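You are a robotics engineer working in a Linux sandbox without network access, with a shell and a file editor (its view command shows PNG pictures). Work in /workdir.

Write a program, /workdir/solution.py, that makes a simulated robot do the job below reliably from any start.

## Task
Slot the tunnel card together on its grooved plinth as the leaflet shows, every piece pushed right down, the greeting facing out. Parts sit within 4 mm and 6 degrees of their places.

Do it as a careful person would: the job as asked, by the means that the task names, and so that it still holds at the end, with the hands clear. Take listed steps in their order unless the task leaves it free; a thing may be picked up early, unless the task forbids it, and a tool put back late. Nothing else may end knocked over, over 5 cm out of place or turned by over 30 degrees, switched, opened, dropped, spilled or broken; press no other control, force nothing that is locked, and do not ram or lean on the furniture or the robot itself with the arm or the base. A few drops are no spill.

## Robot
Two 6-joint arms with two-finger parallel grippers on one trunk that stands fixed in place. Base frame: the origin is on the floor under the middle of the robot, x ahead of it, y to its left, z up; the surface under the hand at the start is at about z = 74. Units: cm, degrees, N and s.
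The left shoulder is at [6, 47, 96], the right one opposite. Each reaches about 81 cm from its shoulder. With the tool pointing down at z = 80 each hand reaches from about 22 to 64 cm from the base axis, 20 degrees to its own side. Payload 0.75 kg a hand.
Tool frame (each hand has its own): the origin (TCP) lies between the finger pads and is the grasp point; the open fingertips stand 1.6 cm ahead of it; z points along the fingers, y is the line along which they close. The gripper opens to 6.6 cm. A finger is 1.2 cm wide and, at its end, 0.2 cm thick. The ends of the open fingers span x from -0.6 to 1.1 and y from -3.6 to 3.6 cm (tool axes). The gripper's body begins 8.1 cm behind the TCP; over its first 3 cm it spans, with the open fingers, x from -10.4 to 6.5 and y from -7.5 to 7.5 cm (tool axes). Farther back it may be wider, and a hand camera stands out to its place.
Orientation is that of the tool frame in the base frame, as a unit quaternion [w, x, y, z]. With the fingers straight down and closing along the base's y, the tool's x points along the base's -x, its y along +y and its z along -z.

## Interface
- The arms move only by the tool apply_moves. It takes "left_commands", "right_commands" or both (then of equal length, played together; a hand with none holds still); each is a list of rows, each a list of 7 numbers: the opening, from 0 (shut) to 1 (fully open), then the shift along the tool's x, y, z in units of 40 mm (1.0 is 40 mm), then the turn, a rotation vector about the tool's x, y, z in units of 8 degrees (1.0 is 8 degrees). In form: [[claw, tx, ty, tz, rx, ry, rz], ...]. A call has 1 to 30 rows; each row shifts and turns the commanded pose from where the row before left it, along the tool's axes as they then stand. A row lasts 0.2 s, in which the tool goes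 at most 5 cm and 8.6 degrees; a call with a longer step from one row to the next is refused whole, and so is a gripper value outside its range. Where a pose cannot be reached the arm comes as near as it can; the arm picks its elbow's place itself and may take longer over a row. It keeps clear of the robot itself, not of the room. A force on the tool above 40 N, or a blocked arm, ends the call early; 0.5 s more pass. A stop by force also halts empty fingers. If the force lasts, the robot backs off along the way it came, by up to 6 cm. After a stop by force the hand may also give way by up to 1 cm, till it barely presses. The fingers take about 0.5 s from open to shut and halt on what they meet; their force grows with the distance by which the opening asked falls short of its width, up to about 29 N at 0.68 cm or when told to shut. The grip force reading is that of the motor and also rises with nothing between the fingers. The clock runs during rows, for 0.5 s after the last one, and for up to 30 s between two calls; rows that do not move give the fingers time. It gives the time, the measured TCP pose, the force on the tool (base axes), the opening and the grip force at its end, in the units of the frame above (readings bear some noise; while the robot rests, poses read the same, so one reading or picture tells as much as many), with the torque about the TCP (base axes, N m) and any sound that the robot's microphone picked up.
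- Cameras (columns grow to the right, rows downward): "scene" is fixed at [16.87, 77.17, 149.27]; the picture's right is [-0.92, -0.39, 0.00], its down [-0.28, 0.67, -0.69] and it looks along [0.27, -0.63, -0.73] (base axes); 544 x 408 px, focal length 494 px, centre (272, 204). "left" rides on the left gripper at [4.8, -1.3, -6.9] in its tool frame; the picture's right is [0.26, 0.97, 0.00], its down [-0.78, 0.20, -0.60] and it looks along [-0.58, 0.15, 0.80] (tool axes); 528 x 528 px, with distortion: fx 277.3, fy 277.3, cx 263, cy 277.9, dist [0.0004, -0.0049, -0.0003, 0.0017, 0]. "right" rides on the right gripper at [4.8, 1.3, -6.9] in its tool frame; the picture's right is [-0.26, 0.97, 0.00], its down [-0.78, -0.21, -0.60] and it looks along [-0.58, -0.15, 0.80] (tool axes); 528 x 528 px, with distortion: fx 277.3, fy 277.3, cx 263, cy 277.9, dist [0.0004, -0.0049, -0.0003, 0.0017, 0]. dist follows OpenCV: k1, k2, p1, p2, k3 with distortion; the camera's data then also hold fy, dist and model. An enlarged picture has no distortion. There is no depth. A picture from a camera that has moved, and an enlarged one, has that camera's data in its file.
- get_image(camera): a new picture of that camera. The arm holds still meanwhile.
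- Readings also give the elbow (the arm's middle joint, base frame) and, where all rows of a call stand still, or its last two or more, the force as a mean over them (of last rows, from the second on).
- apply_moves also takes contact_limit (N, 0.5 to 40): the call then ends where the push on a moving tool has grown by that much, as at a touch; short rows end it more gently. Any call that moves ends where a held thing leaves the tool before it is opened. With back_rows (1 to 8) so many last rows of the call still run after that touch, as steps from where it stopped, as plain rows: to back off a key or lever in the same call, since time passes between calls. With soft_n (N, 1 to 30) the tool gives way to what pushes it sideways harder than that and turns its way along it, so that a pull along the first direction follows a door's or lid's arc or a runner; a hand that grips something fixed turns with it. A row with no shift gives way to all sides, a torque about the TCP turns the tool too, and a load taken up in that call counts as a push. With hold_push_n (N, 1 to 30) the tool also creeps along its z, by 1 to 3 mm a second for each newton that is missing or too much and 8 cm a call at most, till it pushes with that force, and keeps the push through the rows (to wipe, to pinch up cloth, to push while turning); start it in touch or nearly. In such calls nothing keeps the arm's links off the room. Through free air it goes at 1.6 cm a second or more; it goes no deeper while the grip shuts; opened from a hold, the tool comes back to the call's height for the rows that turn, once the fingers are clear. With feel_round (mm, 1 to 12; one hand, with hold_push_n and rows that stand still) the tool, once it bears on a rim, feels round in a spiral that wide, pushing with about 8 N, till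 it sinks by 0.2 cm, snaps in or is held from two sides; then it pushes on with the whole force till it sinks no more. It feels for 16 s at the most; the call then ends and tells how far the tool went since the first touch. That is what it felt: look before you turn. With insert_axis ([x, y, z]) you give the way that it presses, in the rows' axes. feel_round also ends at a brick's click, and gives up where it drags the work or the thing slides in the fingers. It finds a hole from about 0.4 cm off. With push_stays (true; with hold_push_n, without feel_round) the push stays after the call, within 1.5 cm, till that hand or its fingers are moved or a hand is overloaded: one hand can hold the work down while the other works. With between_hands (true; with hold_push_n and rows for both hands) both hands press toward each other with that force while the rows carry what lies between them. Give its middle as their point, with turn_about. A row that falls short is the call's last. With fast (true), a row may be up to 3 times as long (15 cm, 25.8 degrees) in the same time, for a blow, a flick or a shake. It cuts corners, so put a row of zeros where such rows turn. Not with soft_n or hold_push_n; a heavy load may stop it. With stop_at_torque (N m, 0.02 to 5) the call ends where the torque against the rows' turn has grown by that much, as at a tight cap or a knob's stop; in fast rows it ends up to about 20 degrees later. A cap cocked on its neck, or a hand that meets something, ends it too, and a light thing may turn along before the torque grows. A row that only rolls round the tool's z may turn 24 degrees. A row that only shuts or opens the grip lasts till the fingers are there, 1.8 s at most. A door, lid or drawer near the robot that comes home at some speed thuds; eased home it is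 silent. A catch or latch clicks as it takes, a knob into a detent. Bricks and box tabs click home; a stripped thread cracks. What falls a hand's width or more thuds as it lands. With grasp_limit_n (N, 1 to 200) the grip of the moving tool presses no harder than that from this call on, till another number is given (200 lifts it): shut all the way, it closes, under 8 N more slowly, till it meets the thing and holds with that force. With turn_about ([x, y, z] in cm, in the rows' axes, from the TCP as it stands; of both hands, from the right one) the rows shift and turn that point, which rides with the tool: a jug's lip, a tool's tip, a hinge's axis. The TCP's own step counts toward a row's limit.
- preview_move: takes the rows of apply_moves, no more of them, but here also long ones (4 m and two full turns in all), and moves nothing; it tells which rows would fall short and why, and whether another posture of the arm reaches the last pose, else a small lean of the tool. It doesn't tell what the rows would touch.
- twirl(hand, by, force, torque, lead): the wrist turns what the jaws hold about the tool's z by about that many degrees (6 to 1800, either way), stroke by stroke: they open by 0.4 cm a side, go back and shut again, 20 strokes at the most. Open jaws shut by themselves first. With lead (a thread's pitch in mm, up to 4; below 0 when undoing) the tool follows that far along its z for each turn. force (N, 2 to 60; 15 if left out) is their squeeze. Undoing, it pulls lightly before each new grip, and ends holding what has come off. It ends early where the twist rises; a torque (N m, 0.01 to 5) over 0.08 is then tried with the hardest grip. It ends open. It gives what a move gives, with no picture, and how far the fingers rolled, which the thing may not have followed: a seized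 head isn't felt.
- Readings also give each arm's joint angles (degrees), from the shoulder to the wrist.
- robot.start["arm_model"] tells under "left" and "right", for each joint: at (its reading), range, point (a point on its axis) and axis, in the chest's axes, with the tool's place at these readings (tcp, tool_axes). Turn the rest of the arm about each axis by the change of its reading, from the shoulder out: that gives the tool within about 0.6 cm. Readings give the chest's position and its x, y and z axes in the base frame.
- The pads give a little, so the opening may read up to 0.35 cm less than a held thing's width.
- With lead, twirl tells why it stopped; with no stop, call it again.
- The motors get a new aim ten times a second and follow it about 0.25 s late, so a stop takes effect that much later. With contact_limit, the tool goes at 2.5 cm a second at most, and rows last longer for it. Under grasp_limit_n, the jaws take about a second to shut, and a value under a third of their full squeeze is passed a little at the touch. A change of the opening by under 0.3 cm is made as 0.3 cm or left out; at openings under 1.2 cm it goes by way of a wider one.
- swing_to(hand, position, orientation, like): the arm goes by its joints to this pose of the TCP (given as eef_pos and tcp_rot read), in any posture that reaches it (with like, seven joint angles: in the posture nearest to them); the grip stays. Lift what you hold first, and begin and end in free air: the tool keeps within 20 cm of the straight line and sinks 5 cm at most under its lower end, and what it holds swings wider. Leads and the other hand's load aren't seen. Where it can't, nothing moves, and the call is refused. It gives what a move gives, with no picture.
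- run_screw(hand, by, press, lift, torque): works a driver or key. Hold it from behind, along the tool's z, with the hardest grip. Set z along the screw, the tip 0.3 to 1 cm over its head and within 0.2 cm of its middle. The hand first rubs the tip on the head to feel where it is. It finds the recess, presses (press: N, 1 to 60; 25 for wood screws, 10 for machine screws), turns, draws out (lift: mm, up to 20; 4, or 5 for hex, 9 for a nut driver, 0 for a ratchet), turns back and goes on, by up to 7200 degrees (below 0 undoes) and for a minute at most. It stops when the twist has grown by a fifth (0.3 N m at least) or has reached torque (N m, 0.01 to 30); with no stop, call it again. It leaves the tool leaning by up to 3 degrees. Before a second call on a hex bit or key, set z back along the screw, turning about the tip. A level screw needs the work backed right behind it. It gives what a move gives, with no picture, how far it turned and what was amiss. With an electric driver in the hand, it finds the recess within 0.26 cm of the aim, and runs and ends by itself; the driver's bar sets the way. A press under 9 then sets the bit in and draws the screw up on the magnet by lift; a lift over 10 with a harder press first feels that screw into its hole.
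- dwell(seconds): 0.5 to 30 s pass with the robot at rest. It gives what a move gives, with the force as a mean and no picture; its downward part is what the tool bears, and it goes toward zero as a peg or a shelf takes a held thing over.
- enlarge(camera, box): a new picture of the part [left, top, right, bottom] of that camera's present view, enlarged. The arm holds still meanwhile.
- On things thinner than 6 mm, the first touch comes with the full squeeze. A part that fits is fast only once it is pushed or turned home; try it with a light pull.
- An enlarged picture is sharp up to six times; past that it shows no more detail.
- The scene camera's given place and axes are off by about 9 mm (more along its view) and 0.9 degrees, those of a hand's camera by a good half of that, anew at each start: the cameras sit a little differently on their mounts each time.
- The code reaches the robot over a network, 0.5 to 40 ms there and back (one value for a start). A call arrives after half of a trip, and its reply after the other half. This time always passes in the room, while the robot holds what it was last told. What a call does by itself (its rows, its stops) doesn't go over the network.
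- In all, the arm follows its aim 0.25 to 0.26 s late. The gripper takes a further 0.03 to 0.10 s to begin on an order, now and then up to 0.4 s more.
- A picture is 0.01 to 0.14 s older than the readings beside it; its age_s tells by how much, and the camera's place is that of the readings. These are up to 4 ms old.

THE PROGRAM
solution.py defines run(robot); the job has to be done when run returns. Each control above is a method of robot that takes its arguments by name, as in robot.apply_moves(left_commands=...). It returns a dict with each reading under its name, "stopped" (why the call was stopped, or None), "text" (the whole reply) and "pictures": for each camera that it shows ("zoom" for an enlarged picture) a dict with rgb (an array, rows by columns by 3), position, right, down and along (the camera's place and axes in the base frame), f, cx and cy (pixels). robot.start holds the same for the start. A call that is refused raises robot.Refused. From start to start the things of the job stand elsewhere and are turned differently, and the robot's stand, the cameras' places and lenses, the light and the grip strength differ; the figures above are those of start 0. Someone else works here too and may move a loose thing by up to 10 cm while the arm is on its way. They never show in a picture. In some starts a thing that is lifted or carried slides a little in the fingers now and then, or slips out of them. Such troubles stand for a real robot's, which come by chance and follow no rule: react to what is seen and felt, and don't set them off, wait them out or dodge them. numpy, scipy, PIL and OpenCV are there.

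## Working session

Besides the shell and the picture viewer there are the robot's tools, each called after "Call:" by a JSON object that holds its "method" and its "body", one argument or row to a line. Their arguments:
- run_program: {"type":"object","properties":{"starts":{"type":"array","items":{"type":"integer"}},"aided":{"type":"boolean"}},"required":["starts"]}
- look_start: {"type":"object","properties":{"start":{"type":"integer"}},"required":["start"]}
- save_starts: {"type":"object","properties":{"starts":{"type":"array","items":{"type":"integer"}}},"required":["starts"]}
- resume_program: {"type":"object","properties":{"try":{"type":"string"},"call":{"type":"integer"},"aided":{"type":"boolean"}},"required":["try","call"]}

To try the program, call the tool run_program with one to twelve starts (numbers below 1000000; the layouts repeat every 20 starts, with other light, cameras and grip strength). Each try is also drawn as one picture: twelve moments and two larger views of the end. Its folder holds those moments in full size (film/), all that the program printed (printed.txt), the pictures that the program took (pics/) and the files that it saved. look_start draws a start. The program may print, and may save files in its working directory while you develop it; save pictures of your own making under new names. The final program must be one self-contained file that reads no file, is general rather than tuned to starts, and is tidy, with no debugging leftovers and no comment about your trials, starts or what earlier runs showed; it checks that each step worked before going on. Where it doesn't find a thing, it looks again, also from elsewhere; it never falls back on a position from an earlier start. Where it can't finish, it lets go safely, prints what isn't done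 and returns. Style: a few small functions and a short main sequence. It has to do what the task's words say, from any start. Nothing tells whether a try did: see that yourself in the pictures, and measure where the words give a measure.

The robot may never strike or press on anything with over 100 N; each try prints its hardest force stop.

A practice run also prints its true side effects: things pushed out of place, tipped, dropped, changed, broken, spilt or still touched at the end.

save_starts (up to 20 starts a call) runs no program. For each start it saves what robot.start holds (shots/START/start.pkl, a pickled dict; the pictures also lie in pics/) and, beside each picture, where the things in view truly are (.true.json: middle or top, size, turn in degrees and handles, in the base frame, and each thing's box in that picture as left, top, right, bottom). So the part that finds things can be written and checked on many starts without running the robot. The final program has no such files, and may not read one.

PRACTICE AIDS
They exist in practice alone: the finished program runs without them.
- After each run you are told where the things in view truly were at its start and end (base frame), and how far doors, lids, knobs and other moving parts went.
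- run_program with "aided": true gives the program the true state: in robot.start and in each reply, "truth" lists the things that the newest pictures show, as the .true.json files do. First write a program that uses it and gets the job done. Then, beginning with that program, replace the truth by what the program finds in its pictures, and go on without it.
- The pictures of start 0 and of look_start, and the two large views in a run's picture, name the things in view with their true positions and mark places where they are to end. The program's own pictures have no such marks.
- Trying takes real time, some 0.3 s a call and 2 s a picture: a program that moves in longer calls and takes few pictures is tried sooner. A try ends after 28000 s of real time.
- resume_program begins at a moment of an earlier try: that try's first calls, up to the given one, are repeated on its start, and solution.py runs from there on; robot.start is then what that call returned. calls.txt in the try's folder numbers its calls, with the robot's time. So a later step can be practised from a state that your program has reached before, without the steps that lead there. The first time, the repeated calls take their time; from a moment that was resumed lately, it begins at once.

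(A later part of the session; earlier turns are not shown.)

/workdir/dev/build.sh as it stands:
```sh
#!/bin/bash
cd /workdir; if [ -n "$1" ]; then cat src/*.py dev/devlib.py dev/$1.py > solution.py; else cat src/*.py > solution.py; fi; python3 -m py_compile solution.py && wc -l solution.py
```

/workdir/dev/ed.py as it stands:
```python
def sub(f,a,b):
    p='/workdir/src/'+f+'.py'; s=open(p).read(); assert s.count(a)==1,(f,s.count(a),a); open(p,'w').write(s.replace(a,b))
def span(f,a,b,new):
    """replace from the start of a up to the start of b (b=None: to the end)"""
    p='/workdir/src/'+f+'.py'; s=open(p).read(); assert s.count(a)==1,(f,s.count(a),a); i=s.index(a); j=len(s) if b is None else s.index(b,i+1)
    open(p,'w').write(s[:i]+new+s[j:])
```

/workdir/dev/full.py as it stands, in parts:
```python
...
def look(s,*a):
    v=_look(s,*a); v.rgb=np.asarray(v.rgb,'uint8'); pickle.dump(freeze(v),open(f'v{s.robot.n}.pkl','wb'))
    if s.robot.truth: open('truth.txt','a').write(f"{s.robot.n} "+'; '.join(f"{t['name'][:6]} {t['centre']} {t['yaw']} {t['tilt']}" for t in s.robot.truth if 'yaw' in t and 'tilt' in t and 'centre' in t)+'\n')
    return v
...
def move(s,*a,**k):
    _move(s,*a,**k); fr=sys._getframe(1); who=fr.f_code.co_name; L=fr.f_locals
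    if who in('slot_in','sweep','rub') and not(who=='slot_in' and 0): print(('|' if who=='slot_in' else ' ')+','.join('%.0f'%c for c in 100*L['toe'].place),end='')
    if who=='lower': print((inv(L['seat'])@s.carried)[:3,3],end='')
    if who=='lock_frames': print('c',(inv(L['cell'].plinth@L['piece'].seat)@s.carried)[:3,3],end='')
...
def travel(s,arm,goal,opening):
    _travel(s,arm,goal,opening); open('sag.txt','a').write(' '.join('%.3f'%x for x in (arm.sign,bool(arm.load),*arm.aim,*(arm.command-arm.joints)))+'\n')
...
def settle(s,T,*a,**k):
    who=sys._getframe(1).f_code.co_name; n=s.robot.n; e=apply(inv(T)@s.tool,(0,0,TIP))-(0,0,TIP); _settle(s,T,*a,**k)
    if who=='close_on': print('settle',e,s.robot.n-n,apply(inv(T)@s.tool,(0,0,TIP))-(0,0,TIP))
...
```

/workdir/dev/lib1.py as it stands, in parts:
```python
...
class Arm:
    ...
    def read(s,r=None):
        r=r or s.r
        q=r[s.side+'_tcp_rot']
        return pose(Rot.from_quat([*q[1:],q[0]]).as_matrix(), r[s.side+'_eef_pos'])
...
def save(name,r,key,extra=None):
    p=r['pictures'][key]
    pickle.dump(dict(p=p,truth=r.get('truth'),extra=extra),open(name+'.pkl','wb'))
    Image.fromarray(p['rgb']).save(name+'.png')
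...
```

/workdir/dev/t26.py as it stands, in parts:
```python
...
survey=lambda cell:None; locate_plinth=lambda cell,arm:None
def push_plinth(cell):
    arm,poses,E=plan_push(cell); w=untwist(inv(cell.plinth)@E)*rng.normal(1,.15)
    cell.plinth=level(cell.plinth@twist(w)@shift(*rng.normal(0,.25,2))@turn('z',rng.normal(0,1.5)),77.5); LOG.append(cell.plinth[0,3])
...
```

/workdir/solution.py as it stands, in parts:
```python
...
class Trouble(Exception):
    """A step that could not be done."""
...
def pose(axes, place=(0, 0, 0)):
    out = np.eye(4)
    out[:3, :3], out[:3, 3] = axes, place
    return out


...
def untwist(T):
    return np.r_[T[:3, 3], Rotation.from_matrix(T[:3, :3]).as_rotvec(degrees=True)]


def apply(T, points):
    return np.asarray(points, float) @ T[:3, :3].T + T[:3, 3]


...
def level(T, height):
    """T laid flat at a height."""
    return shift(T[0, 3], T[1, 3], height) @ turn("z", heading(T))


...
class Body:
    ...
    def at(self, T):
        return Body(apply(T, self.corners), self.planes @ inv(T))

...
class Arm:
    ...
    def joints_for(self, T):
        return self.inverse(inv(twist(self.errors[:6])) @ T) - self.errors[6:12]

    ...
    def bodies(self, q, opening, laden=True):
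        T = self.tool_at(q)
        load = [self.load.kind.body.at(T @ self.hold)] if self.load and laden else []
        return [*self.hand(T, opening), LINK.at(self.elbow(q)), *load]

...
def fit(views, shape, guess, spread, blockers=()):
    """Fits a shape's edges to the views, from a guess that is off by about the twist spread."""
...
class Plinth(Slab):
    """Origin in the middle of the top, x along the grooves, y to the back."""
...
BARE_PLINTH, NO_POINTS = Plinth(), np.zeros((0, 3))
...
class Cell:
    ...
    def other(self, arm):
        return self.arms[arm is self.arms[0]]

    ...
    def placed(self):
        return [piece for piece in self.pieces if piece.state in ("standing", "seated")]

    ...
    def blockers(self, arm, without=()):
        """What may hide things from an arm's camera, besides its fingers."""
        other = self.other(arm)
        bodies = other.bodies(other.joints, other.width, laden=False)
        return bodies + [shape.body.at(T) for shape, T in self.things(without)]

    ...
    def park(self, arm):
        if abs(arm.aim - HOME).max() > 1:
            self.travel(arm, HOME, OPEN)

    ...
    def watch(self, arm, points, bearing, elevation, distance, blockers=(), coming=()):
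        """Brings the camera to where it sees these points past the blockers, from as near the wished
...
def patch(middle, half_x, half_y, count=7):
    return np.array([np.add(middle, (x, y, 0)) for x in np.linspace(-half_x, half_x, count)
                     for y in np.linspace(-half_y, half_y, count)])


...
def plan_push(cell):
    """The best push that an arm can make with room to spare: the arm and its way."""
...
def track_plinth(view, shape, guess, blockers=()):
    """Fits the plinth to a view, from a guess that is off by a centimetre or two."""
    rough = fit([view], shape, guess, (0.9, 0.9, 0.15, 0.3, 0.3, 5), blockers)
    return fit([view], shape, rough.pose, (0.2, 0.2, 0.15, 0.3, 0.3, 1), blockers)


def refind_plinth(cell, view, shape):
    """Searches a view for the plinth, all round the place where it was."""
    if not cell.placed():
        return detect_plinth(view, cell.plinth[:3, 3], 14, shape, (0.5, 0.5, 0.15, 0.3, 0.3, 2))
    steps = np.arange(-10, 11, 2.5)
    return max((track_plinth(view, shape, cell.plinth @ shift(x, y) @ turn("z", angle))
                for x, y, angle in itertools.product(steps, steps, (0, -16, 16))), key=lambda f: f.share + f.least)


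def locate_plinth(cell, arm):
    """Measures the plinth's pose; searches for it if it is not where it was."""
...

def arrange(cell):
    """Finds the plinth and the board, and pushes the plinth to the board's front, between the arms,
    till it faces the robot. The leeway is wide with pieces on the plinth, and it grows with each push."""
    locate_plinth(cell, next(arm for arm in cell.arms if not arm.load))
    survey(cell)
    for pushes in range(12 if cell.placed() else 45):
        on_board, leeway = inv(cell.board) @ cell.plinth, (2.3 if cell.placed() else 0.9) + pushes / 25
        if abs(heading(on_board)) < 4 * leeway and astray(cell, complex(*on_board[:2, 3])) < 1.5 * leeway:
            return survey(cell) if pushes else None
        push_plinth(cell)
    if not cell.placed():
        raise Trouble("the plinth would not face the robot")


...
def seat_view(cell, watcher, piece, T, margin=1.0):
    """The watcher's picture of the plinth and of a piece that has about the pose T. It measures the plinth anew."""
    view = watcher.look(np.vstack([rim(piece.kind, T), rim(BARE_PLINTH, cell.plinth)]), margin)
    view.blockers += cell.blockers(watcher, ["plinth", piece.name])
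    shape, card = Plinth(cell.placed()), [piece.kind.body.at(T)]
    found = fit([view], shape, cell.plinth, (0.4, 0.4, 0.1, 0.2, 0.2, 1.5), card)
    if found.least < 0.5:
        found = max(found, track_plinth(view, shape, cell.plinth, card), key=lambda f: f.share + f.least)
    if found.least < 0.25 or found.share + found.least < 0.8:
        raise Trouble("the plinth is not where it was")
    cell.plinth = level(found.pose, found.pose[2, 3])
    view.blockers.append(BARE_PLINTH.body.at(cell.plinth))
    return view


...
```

View /workdir/runs/086_start143/film.png

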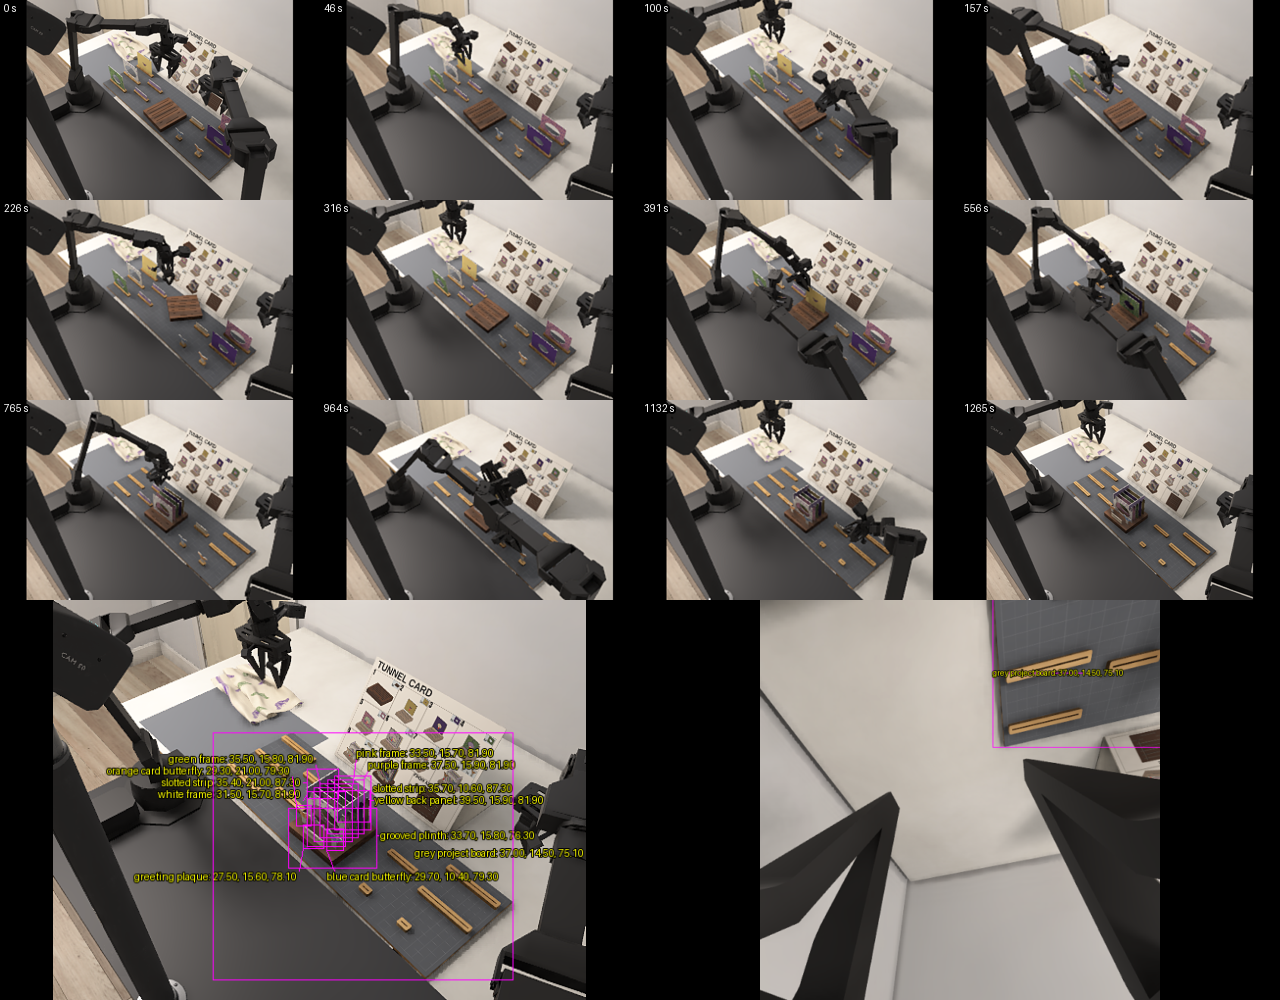

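```bash
cd /workdir && ls runs/086_start143 runs/086_start143/film && head -5 runs/086_start143/calls.txt && cat runs/086_start143/printed.txt; ls runs | grep -E "start(3|23|43|63|83|103|123|143)$"
```

```text
runs/086_start143:
calls.txt
film
film.png
pics
printed.txt
solution.py

runs/086_start143/film:
00_0s.png
01_46s.png
02_100s.png
03_157s.png
04_226s.png
05_316s.png
06_391s.png
07_556s.png
08_765s.png
09_964s.png
10_1132s.png
11_1265s.png
1 2.8 s apply_moves
2 5.9 s apply_moves
3 9.3 s apply_moves
4 9.3 s enlarge
5 17.4 s apply_moves
007_start3
008_start3
009_start3
010_start3
011_start3
012_start3
029_start43
030_start43
033_start43
035_start43
039_start63
055_start63
058_start63
066_start83
075_start83
077_start103
084_start123
085_start43
086_start143
```

```bash
cd /workdir/runs/086_start143 && awk '$2>140 && $2<330' calls.txt | tr '\n' ';' | cut -c1-3500; echo; ls pics | head -150 | tr '\n' ' '; python3 - <<'EOF'
from PIL import Image
ims=[Image.open(f'film/{n}') for n in ('02_100s.png','03_157s.png','04_226s.png','05_316s.png')]
w,h=ims[0].size
o=Image.new('RGB',(2*w,2*h))
for i,m in enumerate(ims): o.paste(m,((i%2)*w,(i//2)*h))
o.save('/workdir/dev/v143.png'); print(o.size)
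EOF
```

```text
57 140.9 s apply_moves;58 140.9 s enlarge;59 145.7 s apply_moves;60 145.7 s enlarge;61 152.0 s apply_moves;62 156.6 s apply_moves;63 156.6 s enlarge;64 162.5 s apply_moves;65 162.5 s enlarge;66 167.1 s apply_moves;67 172.1 s apply_moves;68 172.1 s enlarge;69 176.7 s apply_moves;70 184.8 s apply_moves;71 186.8 s apply_moves;72 188.1 s apply_moves;73 189.6 s apply_moves;74 191.1 s apply_moves;75 196.3 s apply_moves;76 201.9 s apply_moves;77 201.9 s enlarge;78 202.2 s enlarge;79 208.6 s apply_moves;80 210.1 s apply_moves;81 211.6 s apply_moves;82 213.1 s apply_moves;83 214.7 s apply_moves;84 219.8 s apply_moves;85 225.8 s apply_moves;86 225.8 s enlarge;87 231.1 s apply_moves;88 232.4 s apply_moves;89 233.9 s apply_moves;90 238.0 s apply_moves;91 244.0 s apply_moves;92 244.0 s enlarge;93 249.6 s apply_moves;94 250.9 s apply_moves;95 252.4 s apply_moves;96 253.9 s apply_moves;97 259.0 s apply_moves;98 265.1 s apply_moves;99 265.1 s enlarge;100 265.3 s enlarge;101 271.4 s apply_moves;102 272.9 s apply_moves;103 274.4 s apply_moves;104 275.9 s apply_moves;105 280.0 s apply_moves;106 285.9 s apply_moves;107 285.9 s enlarge;108 291.5 s apply_moves;109 292.8 s apply_moves;110 294.3 s apply_moves;111 297.6 s apply_moves;112 304.0 s apply_moves;113 304.0 s enlarge;114 311.2 s apply_moves;115 311.2 s enlarge;116 315.9 s apply_moves;117 321.3 s apply_moves;118 321.3 s enlarge;119 326.5 s apply_moves;

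000_left.json 000_left.png 000_right.json 000_right.png 000_scene.json 000_scene.png 005_zoom.json 005_zoom.png 008_zoom.json 008_zoom.png 010_zoom.json 010_zoom.png 013_zoom.json 013_zoom.png 015_zoom.json 015_zoom.png 018_zoom.json 018_zoom.png 020_zoom.json 020_zoom.png 023_zoom.json 023_zoom.png 027_zoom.json 027_zoom.png 031_zoom.json 031_zoom.png 033_zoom.json 033_zoom.png 036_zoom.json 036_zoom.png 038_zoom.json 038_zoom.png 041_zoom.json 041_zoom.png 047_zoom.json 047_zoom.png 049_zoom.json 049_zoom.png 052_zoom.json 052_zoom.png 054_zoom.json 054_zoom.png 057_zoom.json 057_zoom.png 059_zoom.json 059_zoom.png 062_zoom.json 062_zoom.png 064_zoom.json 064_zoom.png 067_zoom.json 067_zoom.png 069_zoom.json 069_zoom.png 072_zoom.json 072_zoom.png 074_zoom.json 074_zoom.png 077_zoom.json 077_zoom.png 081_zoom.json 081_zoom.png 083_zoom.json 083_zoom.png 087_zoom.json 087_zoom.png 099_zoom.json 099_zoom.png 100_zoom.json 100_zoom.png 110_zoom.json 110_zoom.png 117_zoom.json 117_zoom.png 126_zoom.json 126_zoom.png 127_zoom.json 127_zoom.png 135_zoom.json 135_zoom.png 142_zoom.json 142_zoom.png 144_zoom.json 144_zoom.png 148_zoom.json 148_zoom.png 152_zoom.json 152_zoom.png 165_zoom.json 165_zoom.png 168_zoom.json 168_zoom.png 169_zoom.json 169_zoom.png 172_zoom.json 172_zoom.png 173_zoom.json 173_zoom.png 198_zoom.json 198_zoom.png 199_zoom.json 199_zoom.png 203_zoom.json 203_zoom.png 208_zoom.json 208_zoom.png 221_zoom.json 221_zoom.png 224_zoom.json 224_zoom.png 225_zoom.json 225_zoom.png 228_zoom.json 228_zoom.png 229_zoom.json 229_zoom.png 253_zoom.json 253_zoom.png 254_zoom.json 254_zoom.png 258_zoom.json 258_zoom.png 263_zoom.json 263_zoom.png 273_zoom.json 273_zoom.png 278_zoom.json 278_zoom.png 279_zoom.json 279_zoom.png 282_zoom.json 282_zoom.png 283_zoom.json 283_zoom.png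 302_zoom.json 302_zoom.png 303_zoom.json 303_zoom.png 308_zoom.json 308_zoom.png 312_zoom.json 312_zoom.png 327_zoom.json 327_zoom.png 330_zoom.json 330_zoom.png 331_zoom.json 331_zoom.png 334_zoom.json 334_zoom.png (1280, 800)
```

View /workdir/dev/v143.png

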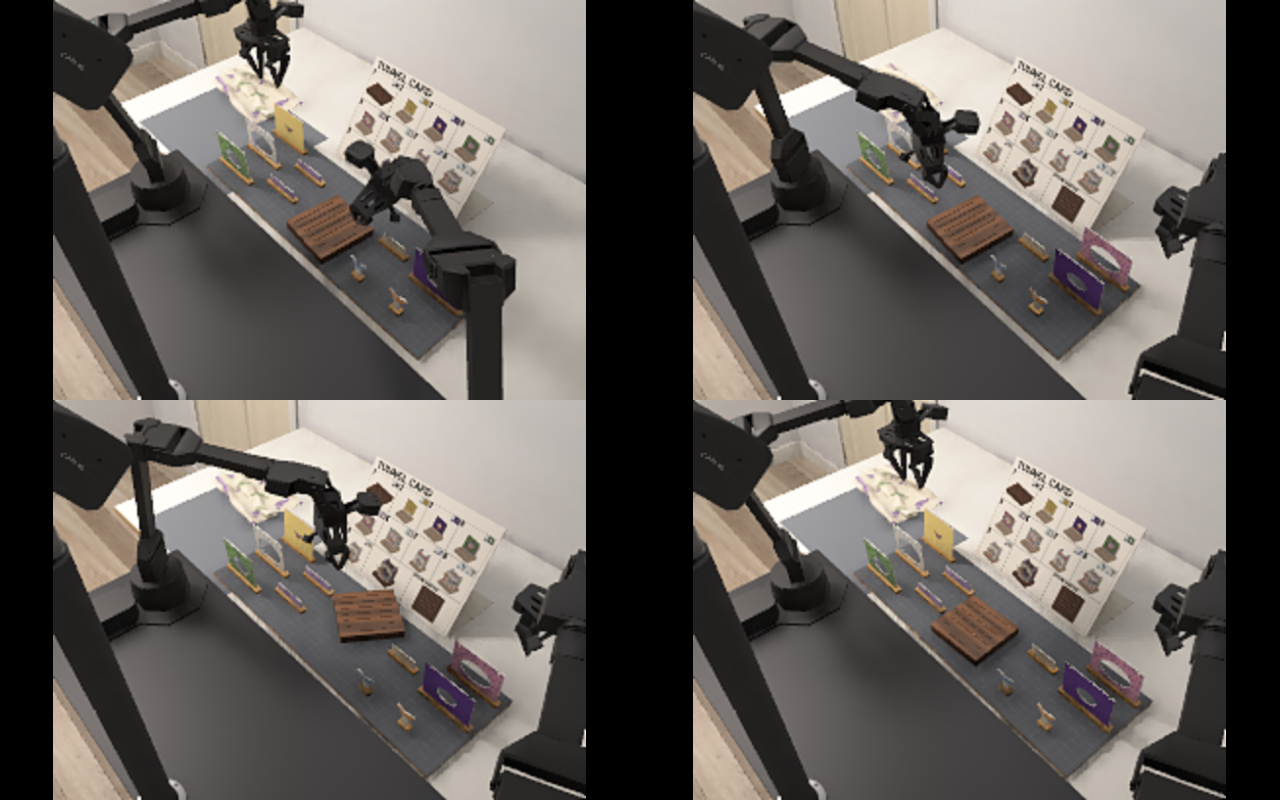

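```bash
cd /workdir/runs && ls 084_start123 085_start43; grep -n -i -E "board|push|moved" 084_start123/log.txt | head -30; echo; grep -n -i -E "board|push|moved" 085_start43/log.txt | head -30; cd 086_start143; python3 - <<'EOF'
from PIL import Image
ims=[Image.open(f'pics/{n}_zoom.png').convert('RGB').resize((500,500)) for n in ('081','083','087','099','100','110')]
o=Image.new('RGB',(1500,1000))
for i,m in enumerate(ims): o.paste(m,((i%3)*500,(i//3)*500))
o.save('/workdir/dev/v143b.png')
EOF
cat /workdir/dev/devlib.py | head -80
```

```text
084_start123:
calls.txt
ck_blue.pkl
ck_green.pkl
ck_greet.pkl
ck_left.pkl
ck_left2.pkl
ck_orang.pkl
ck_pink.pkl
ck_purpl.pkl
ck_right.pkl
ck_right2.pkl
ck_white.pkl
ck_yello.pkl
film
film.png
log.txt
pics
printed.txt
sag.txt
solution.py
truth.txt
v100.pkl
v103.pkl
v106.pkl
v11.pkl
v118.pkl
v121.pkl
v122.pkl
v125.pkl
v126.pkl
v13.pkl
v145.pkl
v146.pkl
v15.pkl
v150.pkl
v154.pkl
v164.pkl
v168.pkl
v169.pkl
v17.pkl
v172.pkl
v173.pkl
v19.pkl
v192.pkl
v193.pkl
v197.pkl
v201.pkl
v210.pkl
v214.pkl
v215.pkl
v218.pkl
v219.pkl
v22.pkl
v237.pkl
v238.pkl
v242.pkl
v246.pkl
v25.pkl
v257.pkl
v260.pkl
v261.pkl
v264.pkl
v265.pkl
v27.pkl
v283.pkl
v284.pkl
v288.pkl
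v29.pkl
v292.pkl
v302.pkl
v305.pkl
v306.pkl
v309.pkl
v31.pkl
v310.pkl
v327.pkl
v328.pkl
v33.pkl
v331.pkl
v332.pkl
v350.pkl
v351.pkl
v355.pkl
v358.pkl
v369.pkl
v37.pkl
v374.pkl
v375.pkl
v378.pkl
v379.pkl
v389.pkl
v39.pkl
v390.pkl
v394.pkl
v398.pkl
v4.pkl
v408.pkl
v41.pkl
v413.pkl
v414.pkl
v417.pkl
v418.pkl
v429.pkl
v43.pkl
v430.pkl
v434.pkl
v439.pkl
v45.pkl
v451.pkl
v455.pkl
v456.pkl
v459.pkl
v460.pkl
v47.pkl
v478.pkl
v479.pkl
v483.pkl
v487.pkl
v49.pkl
v498.pkl
v501.pkl
v502.pkl
v505.pkl
v506.pkl
v51.pkl
v524.pkl
v525.pkl
v529.pkl
v53.pkl
v533.pkl
v545.pkl
v548.pkl
v549.pkl
v55.pkl
v552.pkl
v553.pkl
v566.pkl
v567.pkl
v57.pkl
v571.pkl
v573.pkl
v576.pkl
v59.pkl
v61.pkl
v64.pkl
v66.pkl
v69.pkl
v7.pkl
v78.pkl
v84.pkl
v9.pkl
v91.pkl
v98.pkl

085_start43:
calls.txt
ck_blue.pkl
ck_green.pkl
ck_greet.pkl
ck_left.pkl
ck_left2.pkl
ck_orang.pkl
ck_pink.pkl
ck_purpl.pkl
ck_right.pkl
ck_right2.pkl
ck_white.pkl
ck_yello.pkl
film
film.png
log.txt
pics
printed.txt
sag.txt
solution.py
truth.txt
v106.pkl
v108.pkl
v11.pkl
v111.pkl
v114.pkl
v124.pkl
v127.pkl
v128.pkl
v13.pkl
v131.pkl
v132.pkl
v15.pkl
v154.pkl
v155.pkl
v159.pkl
v163.pkl
v17.pkl
v173.pkl
v176.pkl
v177.pkl
v180.pkl
v181.pkl
v19.pkl
v203.pkl
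v204.pkl
v208.pkl
v212.pkl
v22.pkl
v223.pkl
v227.pkl
v228.pkl
v231.pkl
v232.pkl
v24.pkl
v254.pkl
v255.pkl
v259.pkl
v26.pkl
v263.pkl
v273.pkl
v276.pkl
v277.pkl
v28.pkl
v280.pkl
v281.pkl
v297.pkl
v298.pkl
v30.pkl
v302.pkl
v307.pkl
v316.pkl
v32.pkl
v320.pkl
v321.pkl
v324.pkl
v325.pkl
v347.pkl
v348.pkl
v352.pkl
v356.pkl
v36.pkl
v367.pkl
v370.pkl
v371.pkl
v374.pkl
v375.pkl
v38.pkl
v388.pkl
v389.pkl
v394.pkl
v398.pkl
v4.pkl
v40.pkl
v409.pkl
v414.pkl
v415.pkl
v418.pkl
v419.pkl
v42.pkl
v427.pkl
v428.pkl
v434.pkl
v438.pkl
v44.pkl
v449.pkl
v453.pkl
v454.pkl
v457.pkl
v458.pkl
v46.pkl
v477.pkl
v478.pkl
v48.pkl
v482.pkl
v485.pkl
v499.pkl
v50.pkl
v502.pkl
v503.pkl
v506.pkl
v507.pkl
v52.pkl
v523.pkl
v524.pkl
v528.pkl
v532.pkl
v54.pkl
v546.pkl
v550.pkl
v551.pkl
v554.pkl
v555.pkl
v569.pkl
v570.pkl
v574.pkl
v576.pkl
v579.pkl
v58.pkl
v60.pkl
v62.pkl
v65.pkl
v67.pkl
v7.pkl
v70.pkl
v79.pkl
v86.pkl
v9.pkl
v92.pkl
v99.pkl
5:board [ 37.58  18.17 -90.34] 0.69
6:push [ 6.49 -4.18 62.18] 78
7:push [ 1.84 -2.27 38.83] 84
8:push [ 5.16 -5.56 16.39] 91
9:push [ 3.84 -1.4  -1.5 ] 98
10:board [ 37.57  18.19 -90.33] 0.82

5:board [ 37.6   18.04 -90.55] 0.81
6:push [ 6.27 -5.36 66.46] 79
7:push [ 1.62 -3.99 43.23] 86
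8:push [ 4.99 -6.75 19.61] 92
9:push [ 2.72 -2.56 10.21] 99
10:push [ 3.13 -3.68  4.39] 106
11:board [ 37.61  18.07 -90.57] 0.81


# ---- dev only
import os, pickle, time, sys
from PIL import Image
np.set_printoptions(precision=2, suppress=True, linewidth=170)
class Proxy:
    def __init__(s, robot, n=0): s._r=robot; s.n=n; s.start=robot.start; s.Refused=robot.Refused; s.truth=robot.start.get('truth')
    def __getattr__(s, name):
        f=getattr(s._r,name)
        def call(**kw):
            r=f(**kw); s.n+=1
            if r.get('truth'): s.truth=r['truth']
            return r
        return call
def freeze(o):
    if isinstance(o,(list,tuple)): return type(o)(freeze(x) for x in o)
    if isinstance(o,dict): return {k:freeze(v) for k,v in o.items()}
    if isinstance(o,Proxy): return None
    if isinstance(o,Arm): return ('@arm',o.side)
    if type(o).__name__ in ('View','Body','Piece','Fit'): return ('@obj',type(o).__name__,freeze({k:v for k,v in o.__dict__.items() if k not in('kind',)}))
    return o
def thaw(o,cell=None):
    if isinstance(o,tuple) and len(o) and isinstance(o[0],str):
        if o[0]=='@arm': return cell.arms[o[1]=='right']
        if o[0]=='@obj':
            c=globals()[o[1]]; x=c.__new__(c); x.__dict__.update(thaw(o[2],cell))
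            if o[1]=='Piece': x.kind=KINDS[PIECES[x.name][0]]
            return x
    if isinstance(o,(list,tuple)): return type(o)(thaw(x,cell) for x in o)
    if isinstance(o,dict): return {k:thaw(v,cell) for k,v in o.items()}
    return o
def checkpoint(cell,name):
    d=dict(n=cell.robot.n,cell=freeze({k:v for k,v in cell.__dict__.items() if k!='arms'}),arms=[freeze(a.__dict__) for a in cell.arms])
    pickle.dump(d,open(f'ck_{name}.pkl','wb')); print('CHECKPOINT',name,cell.robot.n)
def restore(robot,path):
    d=pickle.load(open(path,'rb')); cell=Cell.__new__(Cell); cell.arms=[Arm.__new__(Arm),Arm.__new__(Arm)]
    for a,x in zip(cell.arms,d['arms']): a.__dict__.update(thaw(x,cell))
    cell.__dict__.update(thaw(d['cell'],cell))
    cell.robot=Proxy(robot,d['n']) if robot else None
    cell.__dict__.setdefault('last_moved',cell.arms[0])
    for a in cell.arms: a.robot=cell.robot
    return cell
def keep(name,view):
    pickle.dump(freeze(view),open(name+'.pkl','wb')); Image.fromarray(view.rgb.astype('uint8')).save(name+'.png')
def load(path): return thaw(pickle.load(open(path,'rb')))
def draw(view,items,name,blockers=(),k=2):
    im=cv2.resize(view.rgb.astype('uint8'),None,fx=k,fy=k,interpolation=cv2.INTER_CUBIC)
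    for shape,T in items:
        e=shape.edges(apply(inv(T),view.camera[:3,3])); P=apply(T,e[:,:3]); ok=view.sees(P,blockers)
        for p in (view.pixels(P)[ok]+.5)*k-.5: cv2.circle(im,tuple(int(round(c*16)) for c in p),14,(0,255,0),-1,cv2.LINE_AA,4)
    Image.fromarray(im).save(name)
def true(cell,name,k=0):
    return [t for t in cell.robot.truth if name in t['name']][k]
```

View /workdir/dev/v143b.png

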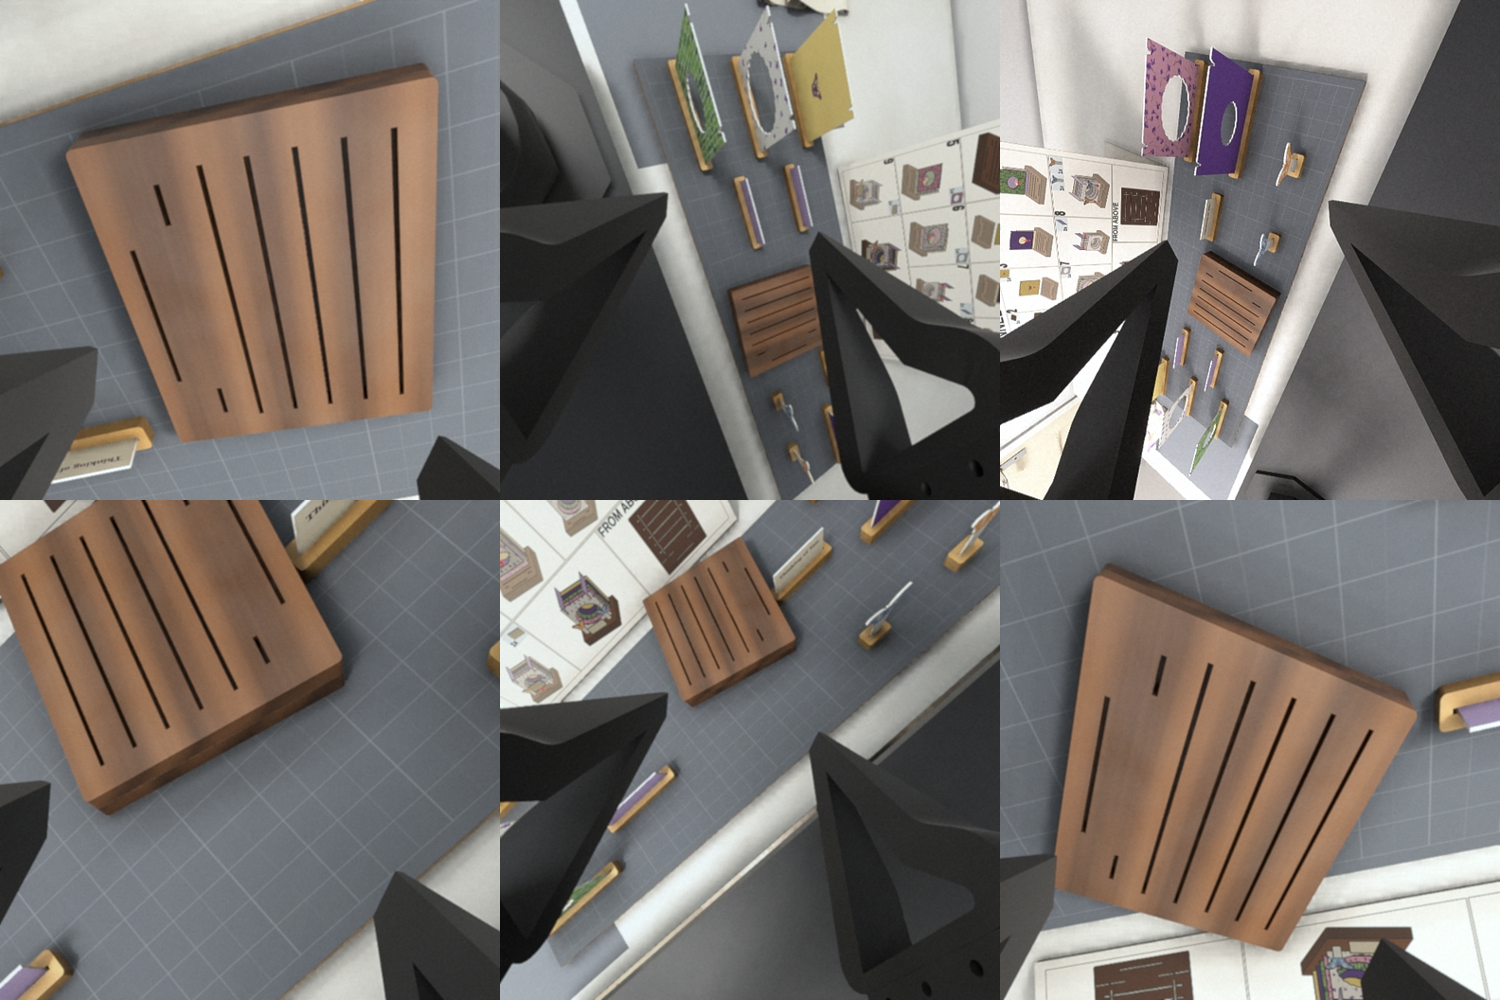

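```bash
cd /workdir && cp -r src src_bak_1530 && cp solution.py dev/final_1530.py && cat dev/full.py && sed -n 80,140p dev/devlib.py
```

```text
import traceback
_run=run; _seat=seat; _look=Arm.look; CELL=[]; SEEN={}
def tpose(t):
    return shift(*t['centre'])@turn('z',t['yaw'])
def report(cell):
    tr=cell.robot.truth
    if not tr: return ''
    P=[t for t in tr if 'plinth' in t['name']]
    if not P: return 'no plinth'
    P=shift(z=1.2)@tpose(P[0]); out=[]
    for p in cell.pieces:
        c=[t for t in tr if t['name'].split()[0]==p.name.split()[0] or ('strip' in p.name and 'strip' in t['name'])]
        if not c: out.append(p.name[:3]+'?'); continue
        want=apply(p.seat,(0,p.kind.height/2,0)); e,t=min(((apply(inv(P),t['centre'])-want,t) for t in c),key=lambda x:norm(x[0]))
        yaw=wrap(t['yaw']-heading(P@p.seat)); yaw=wrap(2*yaw)/2 if 'strip' in p.name else yaw
        out.append(f"{p.name[:3]} {norm(e):.2f}"+(f"{e}" if 0.2<norm(e)<3 else '')+(f" t{t['tilt']}" if t['tilt']>1 else '')+(f" y{yaw:.0f}" if abs(yaw)>2.5 else ''))
    return ' '.join(out)
def seat(cell,piece):
    CELL[:]=[cell]; k=SEEN[piece.name]=SEEN.get(piece.name,0)+1; checkpoint(cell,piece.name[:5].strip()+('' if k==1 else str(k))); _seat(cell,piece)
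def look(s,*a):
    v=_look(s,*a); v.rgb=np.asarray(v.rgb,'uint8'); pickle.dump(freeze(v),open(f'v{s.robot.n}.pkl','wb'))
    if s.robot.truth: open('truth.txt','a').write(f"{s.robot.n} "+'; '.join(f"{t['name'][:6]} {t['centre']} {t['yaw']} {t['tilt']}" for t in s.robot.truth if 'yaw' in t and 'tilt' in t and 'centre' in t)+'\n')
    return v
Arm.look=look
def after(name,f):
    g=globals()[name]
    def w(*a,**k):
        r=g(*a,**k); f(r,sys._getframe(1),*a,**k); return r
    globals()[name]=w
def _f(r,fr,views,shape,guess,spread,blockers=()):
    who=fr.f_code.co_name
    if who=='<listcomp>': who=fr.f_back.f_code.co_name
    if who=='nearest_fit': print(f'{r.share:.2f}',end=' ')
    elif who=='locate_piece': print('L',round(r.share,2),untwist(inv(guess)@r.pose))
    elif who=='seat_view': print('P',round(r.least,2),untwist(inv(guess)@r.pose)[[0,1,5]],end=' ')
after('fit',_f)
after('nearest_fit',lambda r,fr,v,s,guess,*a:print('d',untwist(inv(guess)@r.pose),end=' '))
after('measure',lambda r,fr,cell,arm,*a:print('at',untwist(r),cell.robot.n))
after('inspect',lambda r,fr,cell,w,p:print('INSPECT',feet(p,inv(cell.plinth@p.seat)@p.pose).ravel(),p.state,cell.robot.n))
after('slot_in',lambda r,fr,*a:print('CATCH',r))
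after('calibrate',lambda r,fr,cell:print('cal',cell.robot.n,*(a.errors for a in cell.arms),sep='\n'))
after('match_board',lambda r,fr,*a:print('board',untwist(r[0])[[0,1,5]],round(r[1],2)))
after('push_plinth',lambda r,fr,cell:print('push',untwist(inv(cell.board)@cell.plinth)[[0,1,5]],cell.robot.n))
after('close_on',lambda r,fr,cell,g,p,T:print('closed',untwist(inv(T@g.tool)@g.arm.tool)[:3],g.arm.width,cell.robot.n))
def _d(g):
    t=apply(g.tool,(0,0,TIP)); return f"{g.arm.side[0]}{t[0]:+.1f}/{np.degrees(np.arctan2(-g.tool[0,2],-g.tool[1,2])):+.0f}{'c' if g.tool[0,0]>0 else 'h'}"
after('plan',lambda r,fr,cell,p:print('\n==',p.name,p.state,*map(_d,r[0]),round(r[0][-1].cost,2),r[0][-1].side,r[0][-1].short,cell.robot.n))
after('show',lambda r,fr,cell,a:print('shown',cell.robot.n))
_move=Arm.move
def move(s,*a,**k):
    _move(s,*a,**k); fr=sys._getframe(1); who=fr.f_code.co_name; L=fr.f_locals
    if who in('slot_in','sweep','rub') and not(who=='slot_in' and 0): print(('|' if who=='slot_in' else ' ')+','.join('%.0f'%c for c in 100*L['toe'].place),end='')
    if who=='lower': print((inv(L['seat'])@s.carried)[:3,3],end='')
    if who=='lock_frames': print('c',(inv(L['cell'].plinth@L['piece'].seat)@s.carried)[:3,3],end='')
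Arm.move=move
_Trouble_init=Trouble.__init__
def _ti(s,*a):
    _Trouble_init(s,*a); print('\nRAISED',' < '.join(f.name for f in traceback.extract_stack()[-2:-9:-1]),PROXY[0].n if PROXY else '')
Trouble.__init__=_ti; PROXY=[]
def logged(job,robot):
    out=sys.stdout; log=open('log.txt','w'); sys.stdout=log
    try: job()
    except SystemExit: pass
    except Exception as e:
        traceback.print_exc(file=log); print('Not done: CRASH',repr(e))
    finally:
        sys.stdout=out; log.close(); t=open('log.txt').read().split('\n')
        print('\n'.join([l[l.find('Setback'):][9:150] for l in t if 'Setback' in l]+[l[l.find('Not done'):] for l in t if 'Not done' in l]))
        if CELL and robot.start.get('truth') is not None:
            CELL[0].robot.get_image(camera='scene'); r=report(CELL[0]); print(r); open('log.txt','a').write('REPORT '+r+'\n')
def run(robot):
    PROXY[:]=[Proxy(robot)]; logged(lambda:_run(PROXY[0]),robot)
_travel=Cell.travel
def travel(s,arm,goal,opening):
    _travel(s,arm,goal,opening); open('sag.txt','a').write(' '.join('%.3f'%x for x in (arm.sign,bool(arm.load),*arm.aim,*(arm.command-arm.joints)))+'\n')
Cell.travel=travel
_settle=Arm.settle
def settle(s,T,*a,**k):
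    who=sys._getframe(1).f_code.co_name; n=s.robot.n; e=apply(inv(T)@s.tool,(0,0,TIP))-(0,0,TIP); _settle(s,T,*a,**k)
    if who=='close_on': print('settle',e,s.robot.n-n,apply(inv(T)@s.tool,(0,0,TIP))-(0,0,TIP))
Arm.settle=settle
```

```bash
cd /workdir && cat runs/086_start136/printed.txt; grep -v -E "apply_moves$|enlarge$" runs/086_start136/calls.txt | head; ls runs/086_start136/film; grep -l -E "disagree|not where|lost" runs/*/printed.txt | tr '\n' ' '
```

```text
Setback: the views of the plinth disagree.
Setback: the fingers missed the green frame.
00_0s.png
01_49s.png
02_90s.png
03_139s.png
04_211s.png
05_315s.png
06_445s.png
07_620s.png
08_856s.png
09_1000s.png
10_1177s.png
11_1348s.png
runs/035_start41/printed.txt runs/035_start42/printed.txt runs/035_start48/printed.txt runs/035_start49/printed.txt runs/035_start59/printed.txt runs/039_start63/printed.txt runs/046_start67/printed.txt runs/053_start62/printed.txt runs/062_start67/printed.txt runs/076_start96/printed.txt runs/086_start136/printed.txt 
```

```bash
cd /workdir && python3 - <<'EOF'
exec(open('/workdir/dev/ed.py').read())
sub('i_push','''def refind_plinth(cell, view, shape):''','''def confirm_plinth(cell, view, blockers):
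    """The plinth's pose in a view that may show only a part of it, near the place where it was."""
    shape = Plinth(cell.placed())
    found = fit([view], shape, cell.plinth, (0.4, 0.4, 0.1, 0.2, 0.2, 1.5), blockers)
    if found.least < 0.5:
        found = max(found, track_plinth(view, shape, cell.plinth, blockers), key=lambda f: f.share + f.least)
    if found.least < 0.25 or found.share + found.least < 0.8:
        raise Trouble("the plinth is not where it was")
    return level(found.pose, found.pose[2, 3])


def refind_plinth(cell, view, shape):''')
span('i_push','def push_plinth(cell):','def arrange(cell):','''def check_plinth(cell, watcher):
    corners = apply(cell.plinth, BARE_PLINTH.body.corners)
    seen = confirm_plinth(cell, watcher.look(corners, 3.0), cell.blockers(watcher, ["plinth"]))
    if norm(apply(seen, BARE_PLINTH.body.corners) - corners, axis=1).max() > 0.9:
        raise Trouble("the plinth has moved")


def push_plinth(cell):
    """Makes one push. As the finger comes near, the other camera makes sure that the plinth is still there."""
    arm, poses, expected = plan_push(cell)
    watcher = cell.other(arm)
    cell.park(arm)
    cell.watch(watcher, patch(cell.plinth[:3, 3], 10, 10), 50 * watcher.sign, 50, 34,
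               coming=[body for T in poses[::2] for body in arm.bodies(arm.joints_for(T), 0)])
    cell.travel(arm, arm.joints_for(poses[0]), 0)
    check_plinth(cell, watcher)
    arm.move(poses[1])
    arm.settle(poses[1], poses[2], tolerance=0.3)
    check_plinth(cell, watcher)
    arm.move(*poses[2:], step=0.8)
    cell.plinth = expected
    cell.park(watcher)
    locate_plinth(cell, arm)
    if norm(cell.plinth[:2, 3] - expected[:2, 3]) > 3:
        cell.park(arm)
        survey(cell)


''')
span('k_insert','''    shape, card = Plinth(cell.placed()), [piece.kind.body.at(T)]''','''    view.blockers.append(BARE_PLINTH''','''    cell.plinth = confirm_plinth(cell, view, [piece.kind.body.at(T)])
''')
s=open('dev/full.py').read()
s=s.replace("""    elif who=='seat_view': print('P',round(r.least,2),untwist(inv(guess)@r.pose)[[0,1,5]],end=' ')""","""    elif who=='confirm_plinth': print('P' if fr.f_back.f_back.f_code.co_name!='check_plinth' and fr.f_back.f_code.co_name!='check_plinth' else 'CHK',round(r.share,2),round(r.least,2),untwist(inv(guess)@r.pose)[[0,1,5]],end=' ')""")
open('dev/full.py','w').write(s)
EOF
dev/build.sh && diff dev/final_1530.py solution.py; cat dev/t26.py; echo ------; cat dev/t27.py
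```

```text
1673 solution.py
1061a1062,1072
> def confirm_plinth(cell, view, blockers):
>     """The plinth's pose in a view that may show only a part of it, near the place where it was."""
>     shape = Plinth(cell.placed())
>     found = fit([view], shape, cell.plinth, (0.4, 0.4, 0.1, 0.2, 0.2, 1.5), blockers)
>     if found.least < 0.5:
>         found = max(found, track_plinth(view, shape, cell.plinth, blockers), key=lambda f: f.share + f.least)
>     if found.least < 0.25 or found.share + found.least < 0.8:
>         raise Trouble("the plinth is not where it was")
>     return level(found.pose, found.pose[2, 3])
> 
> 
1086a1098,1104
> def check_plinth(cell, watcher):
>     corners = apply(cell.plinth, BARE_PLINTH.body.corners)
>     seen = confirm_plinth(cell, watcher.look(corners, 3.0), cell.blockers(watcher, ["plinth"]))
>     if norm(apply(seen, BARE_PLINTH.body.corners) - corners, axis=1).max() > 0.9:
>         raise Trouble("the plinth has moved")
> 
> 
1087a1106
>     """Makes one push. As the finger comes near, the other camera makes sure that the plinth is still there."""
1089c1108,1111
<     cell.park(cell.other(arm))
---
>     watcher = cell.other(arm)
>     cell.park(arm)
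>     cell.watch(watcher, patch(cell.plinth[:3, 3], 10, 10), 50 * watcher.sign, 50, 34,
>                coming=[body for T in poses[::2] for body in arm.bodies(arm.joints_for(T), 0)])
1090a1113
>     check_plinth(cell, watcher)
1092a1116
>     check_plinth(cell, watcher)
1094a1119
>     cell.park(watcher)
1095a1121,1123
>     if norm(cell.plinth[:2, 3] - expected[:2, 3]) > 3:
>         cell.park(arm)
>         survey(cell)
1368,1374c1396
<     shape, card = Plinth(cell.placed()), [piece.kind.body.at(T)]
<     found = fit([view], shape, cell.plinth, (0.4, 0.4, 0.1, 0.2, 0.2, 1.5), card)
<     if found.least < 0.5:
<         found = max(found, track_plinth(view, shape, cell.plinth, card), key=lambda f: f.share + f.least)
<     if found.least < 0.25 or found.share + found.least < 0.8:
<         raise Trouble("the plinth is not where it was")
<     cell.plinth = level(found.pose, found.pose[2, 3])
---
>     cell.plinth = confirm_plinth(cell, view, [piece.kind.body.at(T)])
exec(open('/workdir/dev/off.py').read())
seed=int(sys.argv[1]); rng=np.random.default_rng(seed)
survey=lambda cell:None; locate_plinth=lambda cell,arm:None
def push_plinth(cell):
    arm,poses,E=plan_push(cell); w=untwist(inv(cell.plinth)@E)*rng.normal(1,.15)
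    cell.plinth=level(cell.plinth@twist(w)@shift(*rng.normal(0,.25,2))@turn('z',rng.normal(0,1.5)),77.5); LOG.append(cell.plinth[0,3])
res=[]
for s in range(20):
    cell=layout(s); LOG=[]; t=time.time()
    for a in cell.arms: a.errors=rng.normal(size=18)*ERROR_SPREAD
    if seed>=100: cell.plinth=cell.board@shift(rng.uniform(-5,5),rng.uniform(-7,4),2.4)@turn('z',rng.uniform(-180,180))
    x0=cell.plinth[0,3]
    try: arrange(cell); ok=''
    except Trouble as e: ok=str(e)
    B=inv(cell.board)@cell.plinth
    print(s,f'board {cell.board[0,3]:.0f} x0 {x0:.1f} n {len(LOG)} minx {min(LOG+[x0]):.1f} end {cell.plinth[0,3]:.1f}',untwist(B)[[0,1,5]],ok,round(time.time()-t),flush=True)
------
exec(open('/workdir/dev/t26.py').read().split('res=[]')[0])
def desc(g):
    t=apply(g.tool,(0,0,TIP)); return f"{g.arm.side[0]}{np.degrees(np.arctan2(-g.tool[0,2],-g.tool[1,2])):+.0f}{'c' if g.tool[0,0]>0 else 'h'}"
for s in range(20):
    cell=layout(s); LOG=[]; t=time.time(); row=[]
    for a in cell.arms: a.errors=rng.normal(size=18)*ERROR_SPREAD*1.2
    arrange(cell)
    for p in cell.pieces:
        try: r=plan(cell,p); b=r[0][-1]; p.seat=b.seat; n=len(list(puttings(cell,p,grasps(cell,p)))); row.append(f"{len(r[0])}{desc(b)}{'S' if b.short else ''}:{b.cost:.1f}/{n}")
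        except Trouble: row.append('NONE')
        p.state='seated'
    print(s,f'{cell.plinth[0,3]:.0f},{cell.plinth[1,3]:.0f}',*row[4:],'NONE' if 'NONE' in row[:4] else '',round(time.time()-t),flush=True)
```

```bash
cd /workdir && cat dev/off.py; nproc
```

```text
import glob
exec(''.join(open(f).read() for f in sorted(glob.glob('/workdir/src/*.py')))+open('/workdir/dev/devlib.py').read())
def grid(view,T,half,scale,step=1.0):
    im=np.nan_to_num(view.plan(T,half,scale)); im=(255*(im/255)**.75).astype('uint8')[::-1].copy(); ov=im.copy()
    H,W=im.shape[:2]
    for x in np.arange(-int(half[0]),half[0],step):
        u=int(round((x+half[0])*scale-.5)); cv2.line(ov,(u,0),(u,H),(255,0,0) if x==0 else (0,255,255),1); cv2.putText(im,'%g'%x,(u+2,12),0,.4,(255,255,0))
    for y in np.arange(-int(half[1]),half[1],step):
        v=int(round((half[1]-y)*scale-.5)); cv2.line(ov,(0,v),(W,v),(255,0,0) if y==0 else (0,255,255),1); cv2.putText(im,'%g'%y,(2,v-2),0,.4,(255,255,0))
    return cv2.addWeighted(im,.7,ov,.3,0)
def stack(ims,name='/workdir/pics/a.png',cols=1):
    h=max(i.shape[0] for i in ims); w=max(i.shape[1] for i in ims)
    if cols==1: out=np.vstack([np.pad(i,((0,4),(0,w-i.shape[1]),(0,0))) for i in ims])
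    else:
        ims=[np.pad(i,((0,h+4-i.shape[0]),(0,w+4-i.shape[1]),(0,0))) for i in ims]; ims+=[ims[0]*0]*(-len(ims)%cols)
        out=np.vstack([np.hstack(ims[k:k+cols]) for k in range(0,len(ims),cols)])
    Image.fromarray(out).save(name)
import json
def layout(s):
    class Rb: pass
    rb=Rb(); rb.start=pickle.load(open(f'/workdir/shots/{s}/start.pkl','rb')); T={}
    for f in glob.glob(f'/workdir/shots/{s}/pics/*.true.json'):
        for t in json.load(open(f))['things']: T[t['name']]=t
    cell=Cell(rb); b=T['grey project board']; p=T['grooved plinth']
    cell.board=shift(*b['centre'])@turn('z',b['yaw']); cell.plinth=shift(*p['centre'][:2],77.5)@turn('z',p['yaw'])
    cell.pieces=[Piece(n,shift(*HOLDERS[k][1:])) for n,k in zip(PIECES,(0,4,2,3,1,5,6,9,8,7))]
    for q in cell.pieces: q.holder=cell.board@q.berth; q.pose=q.holder@UPRIGHT
    for a in cell.arms: a.joints=a.aim=HOME
    return cell
2
```

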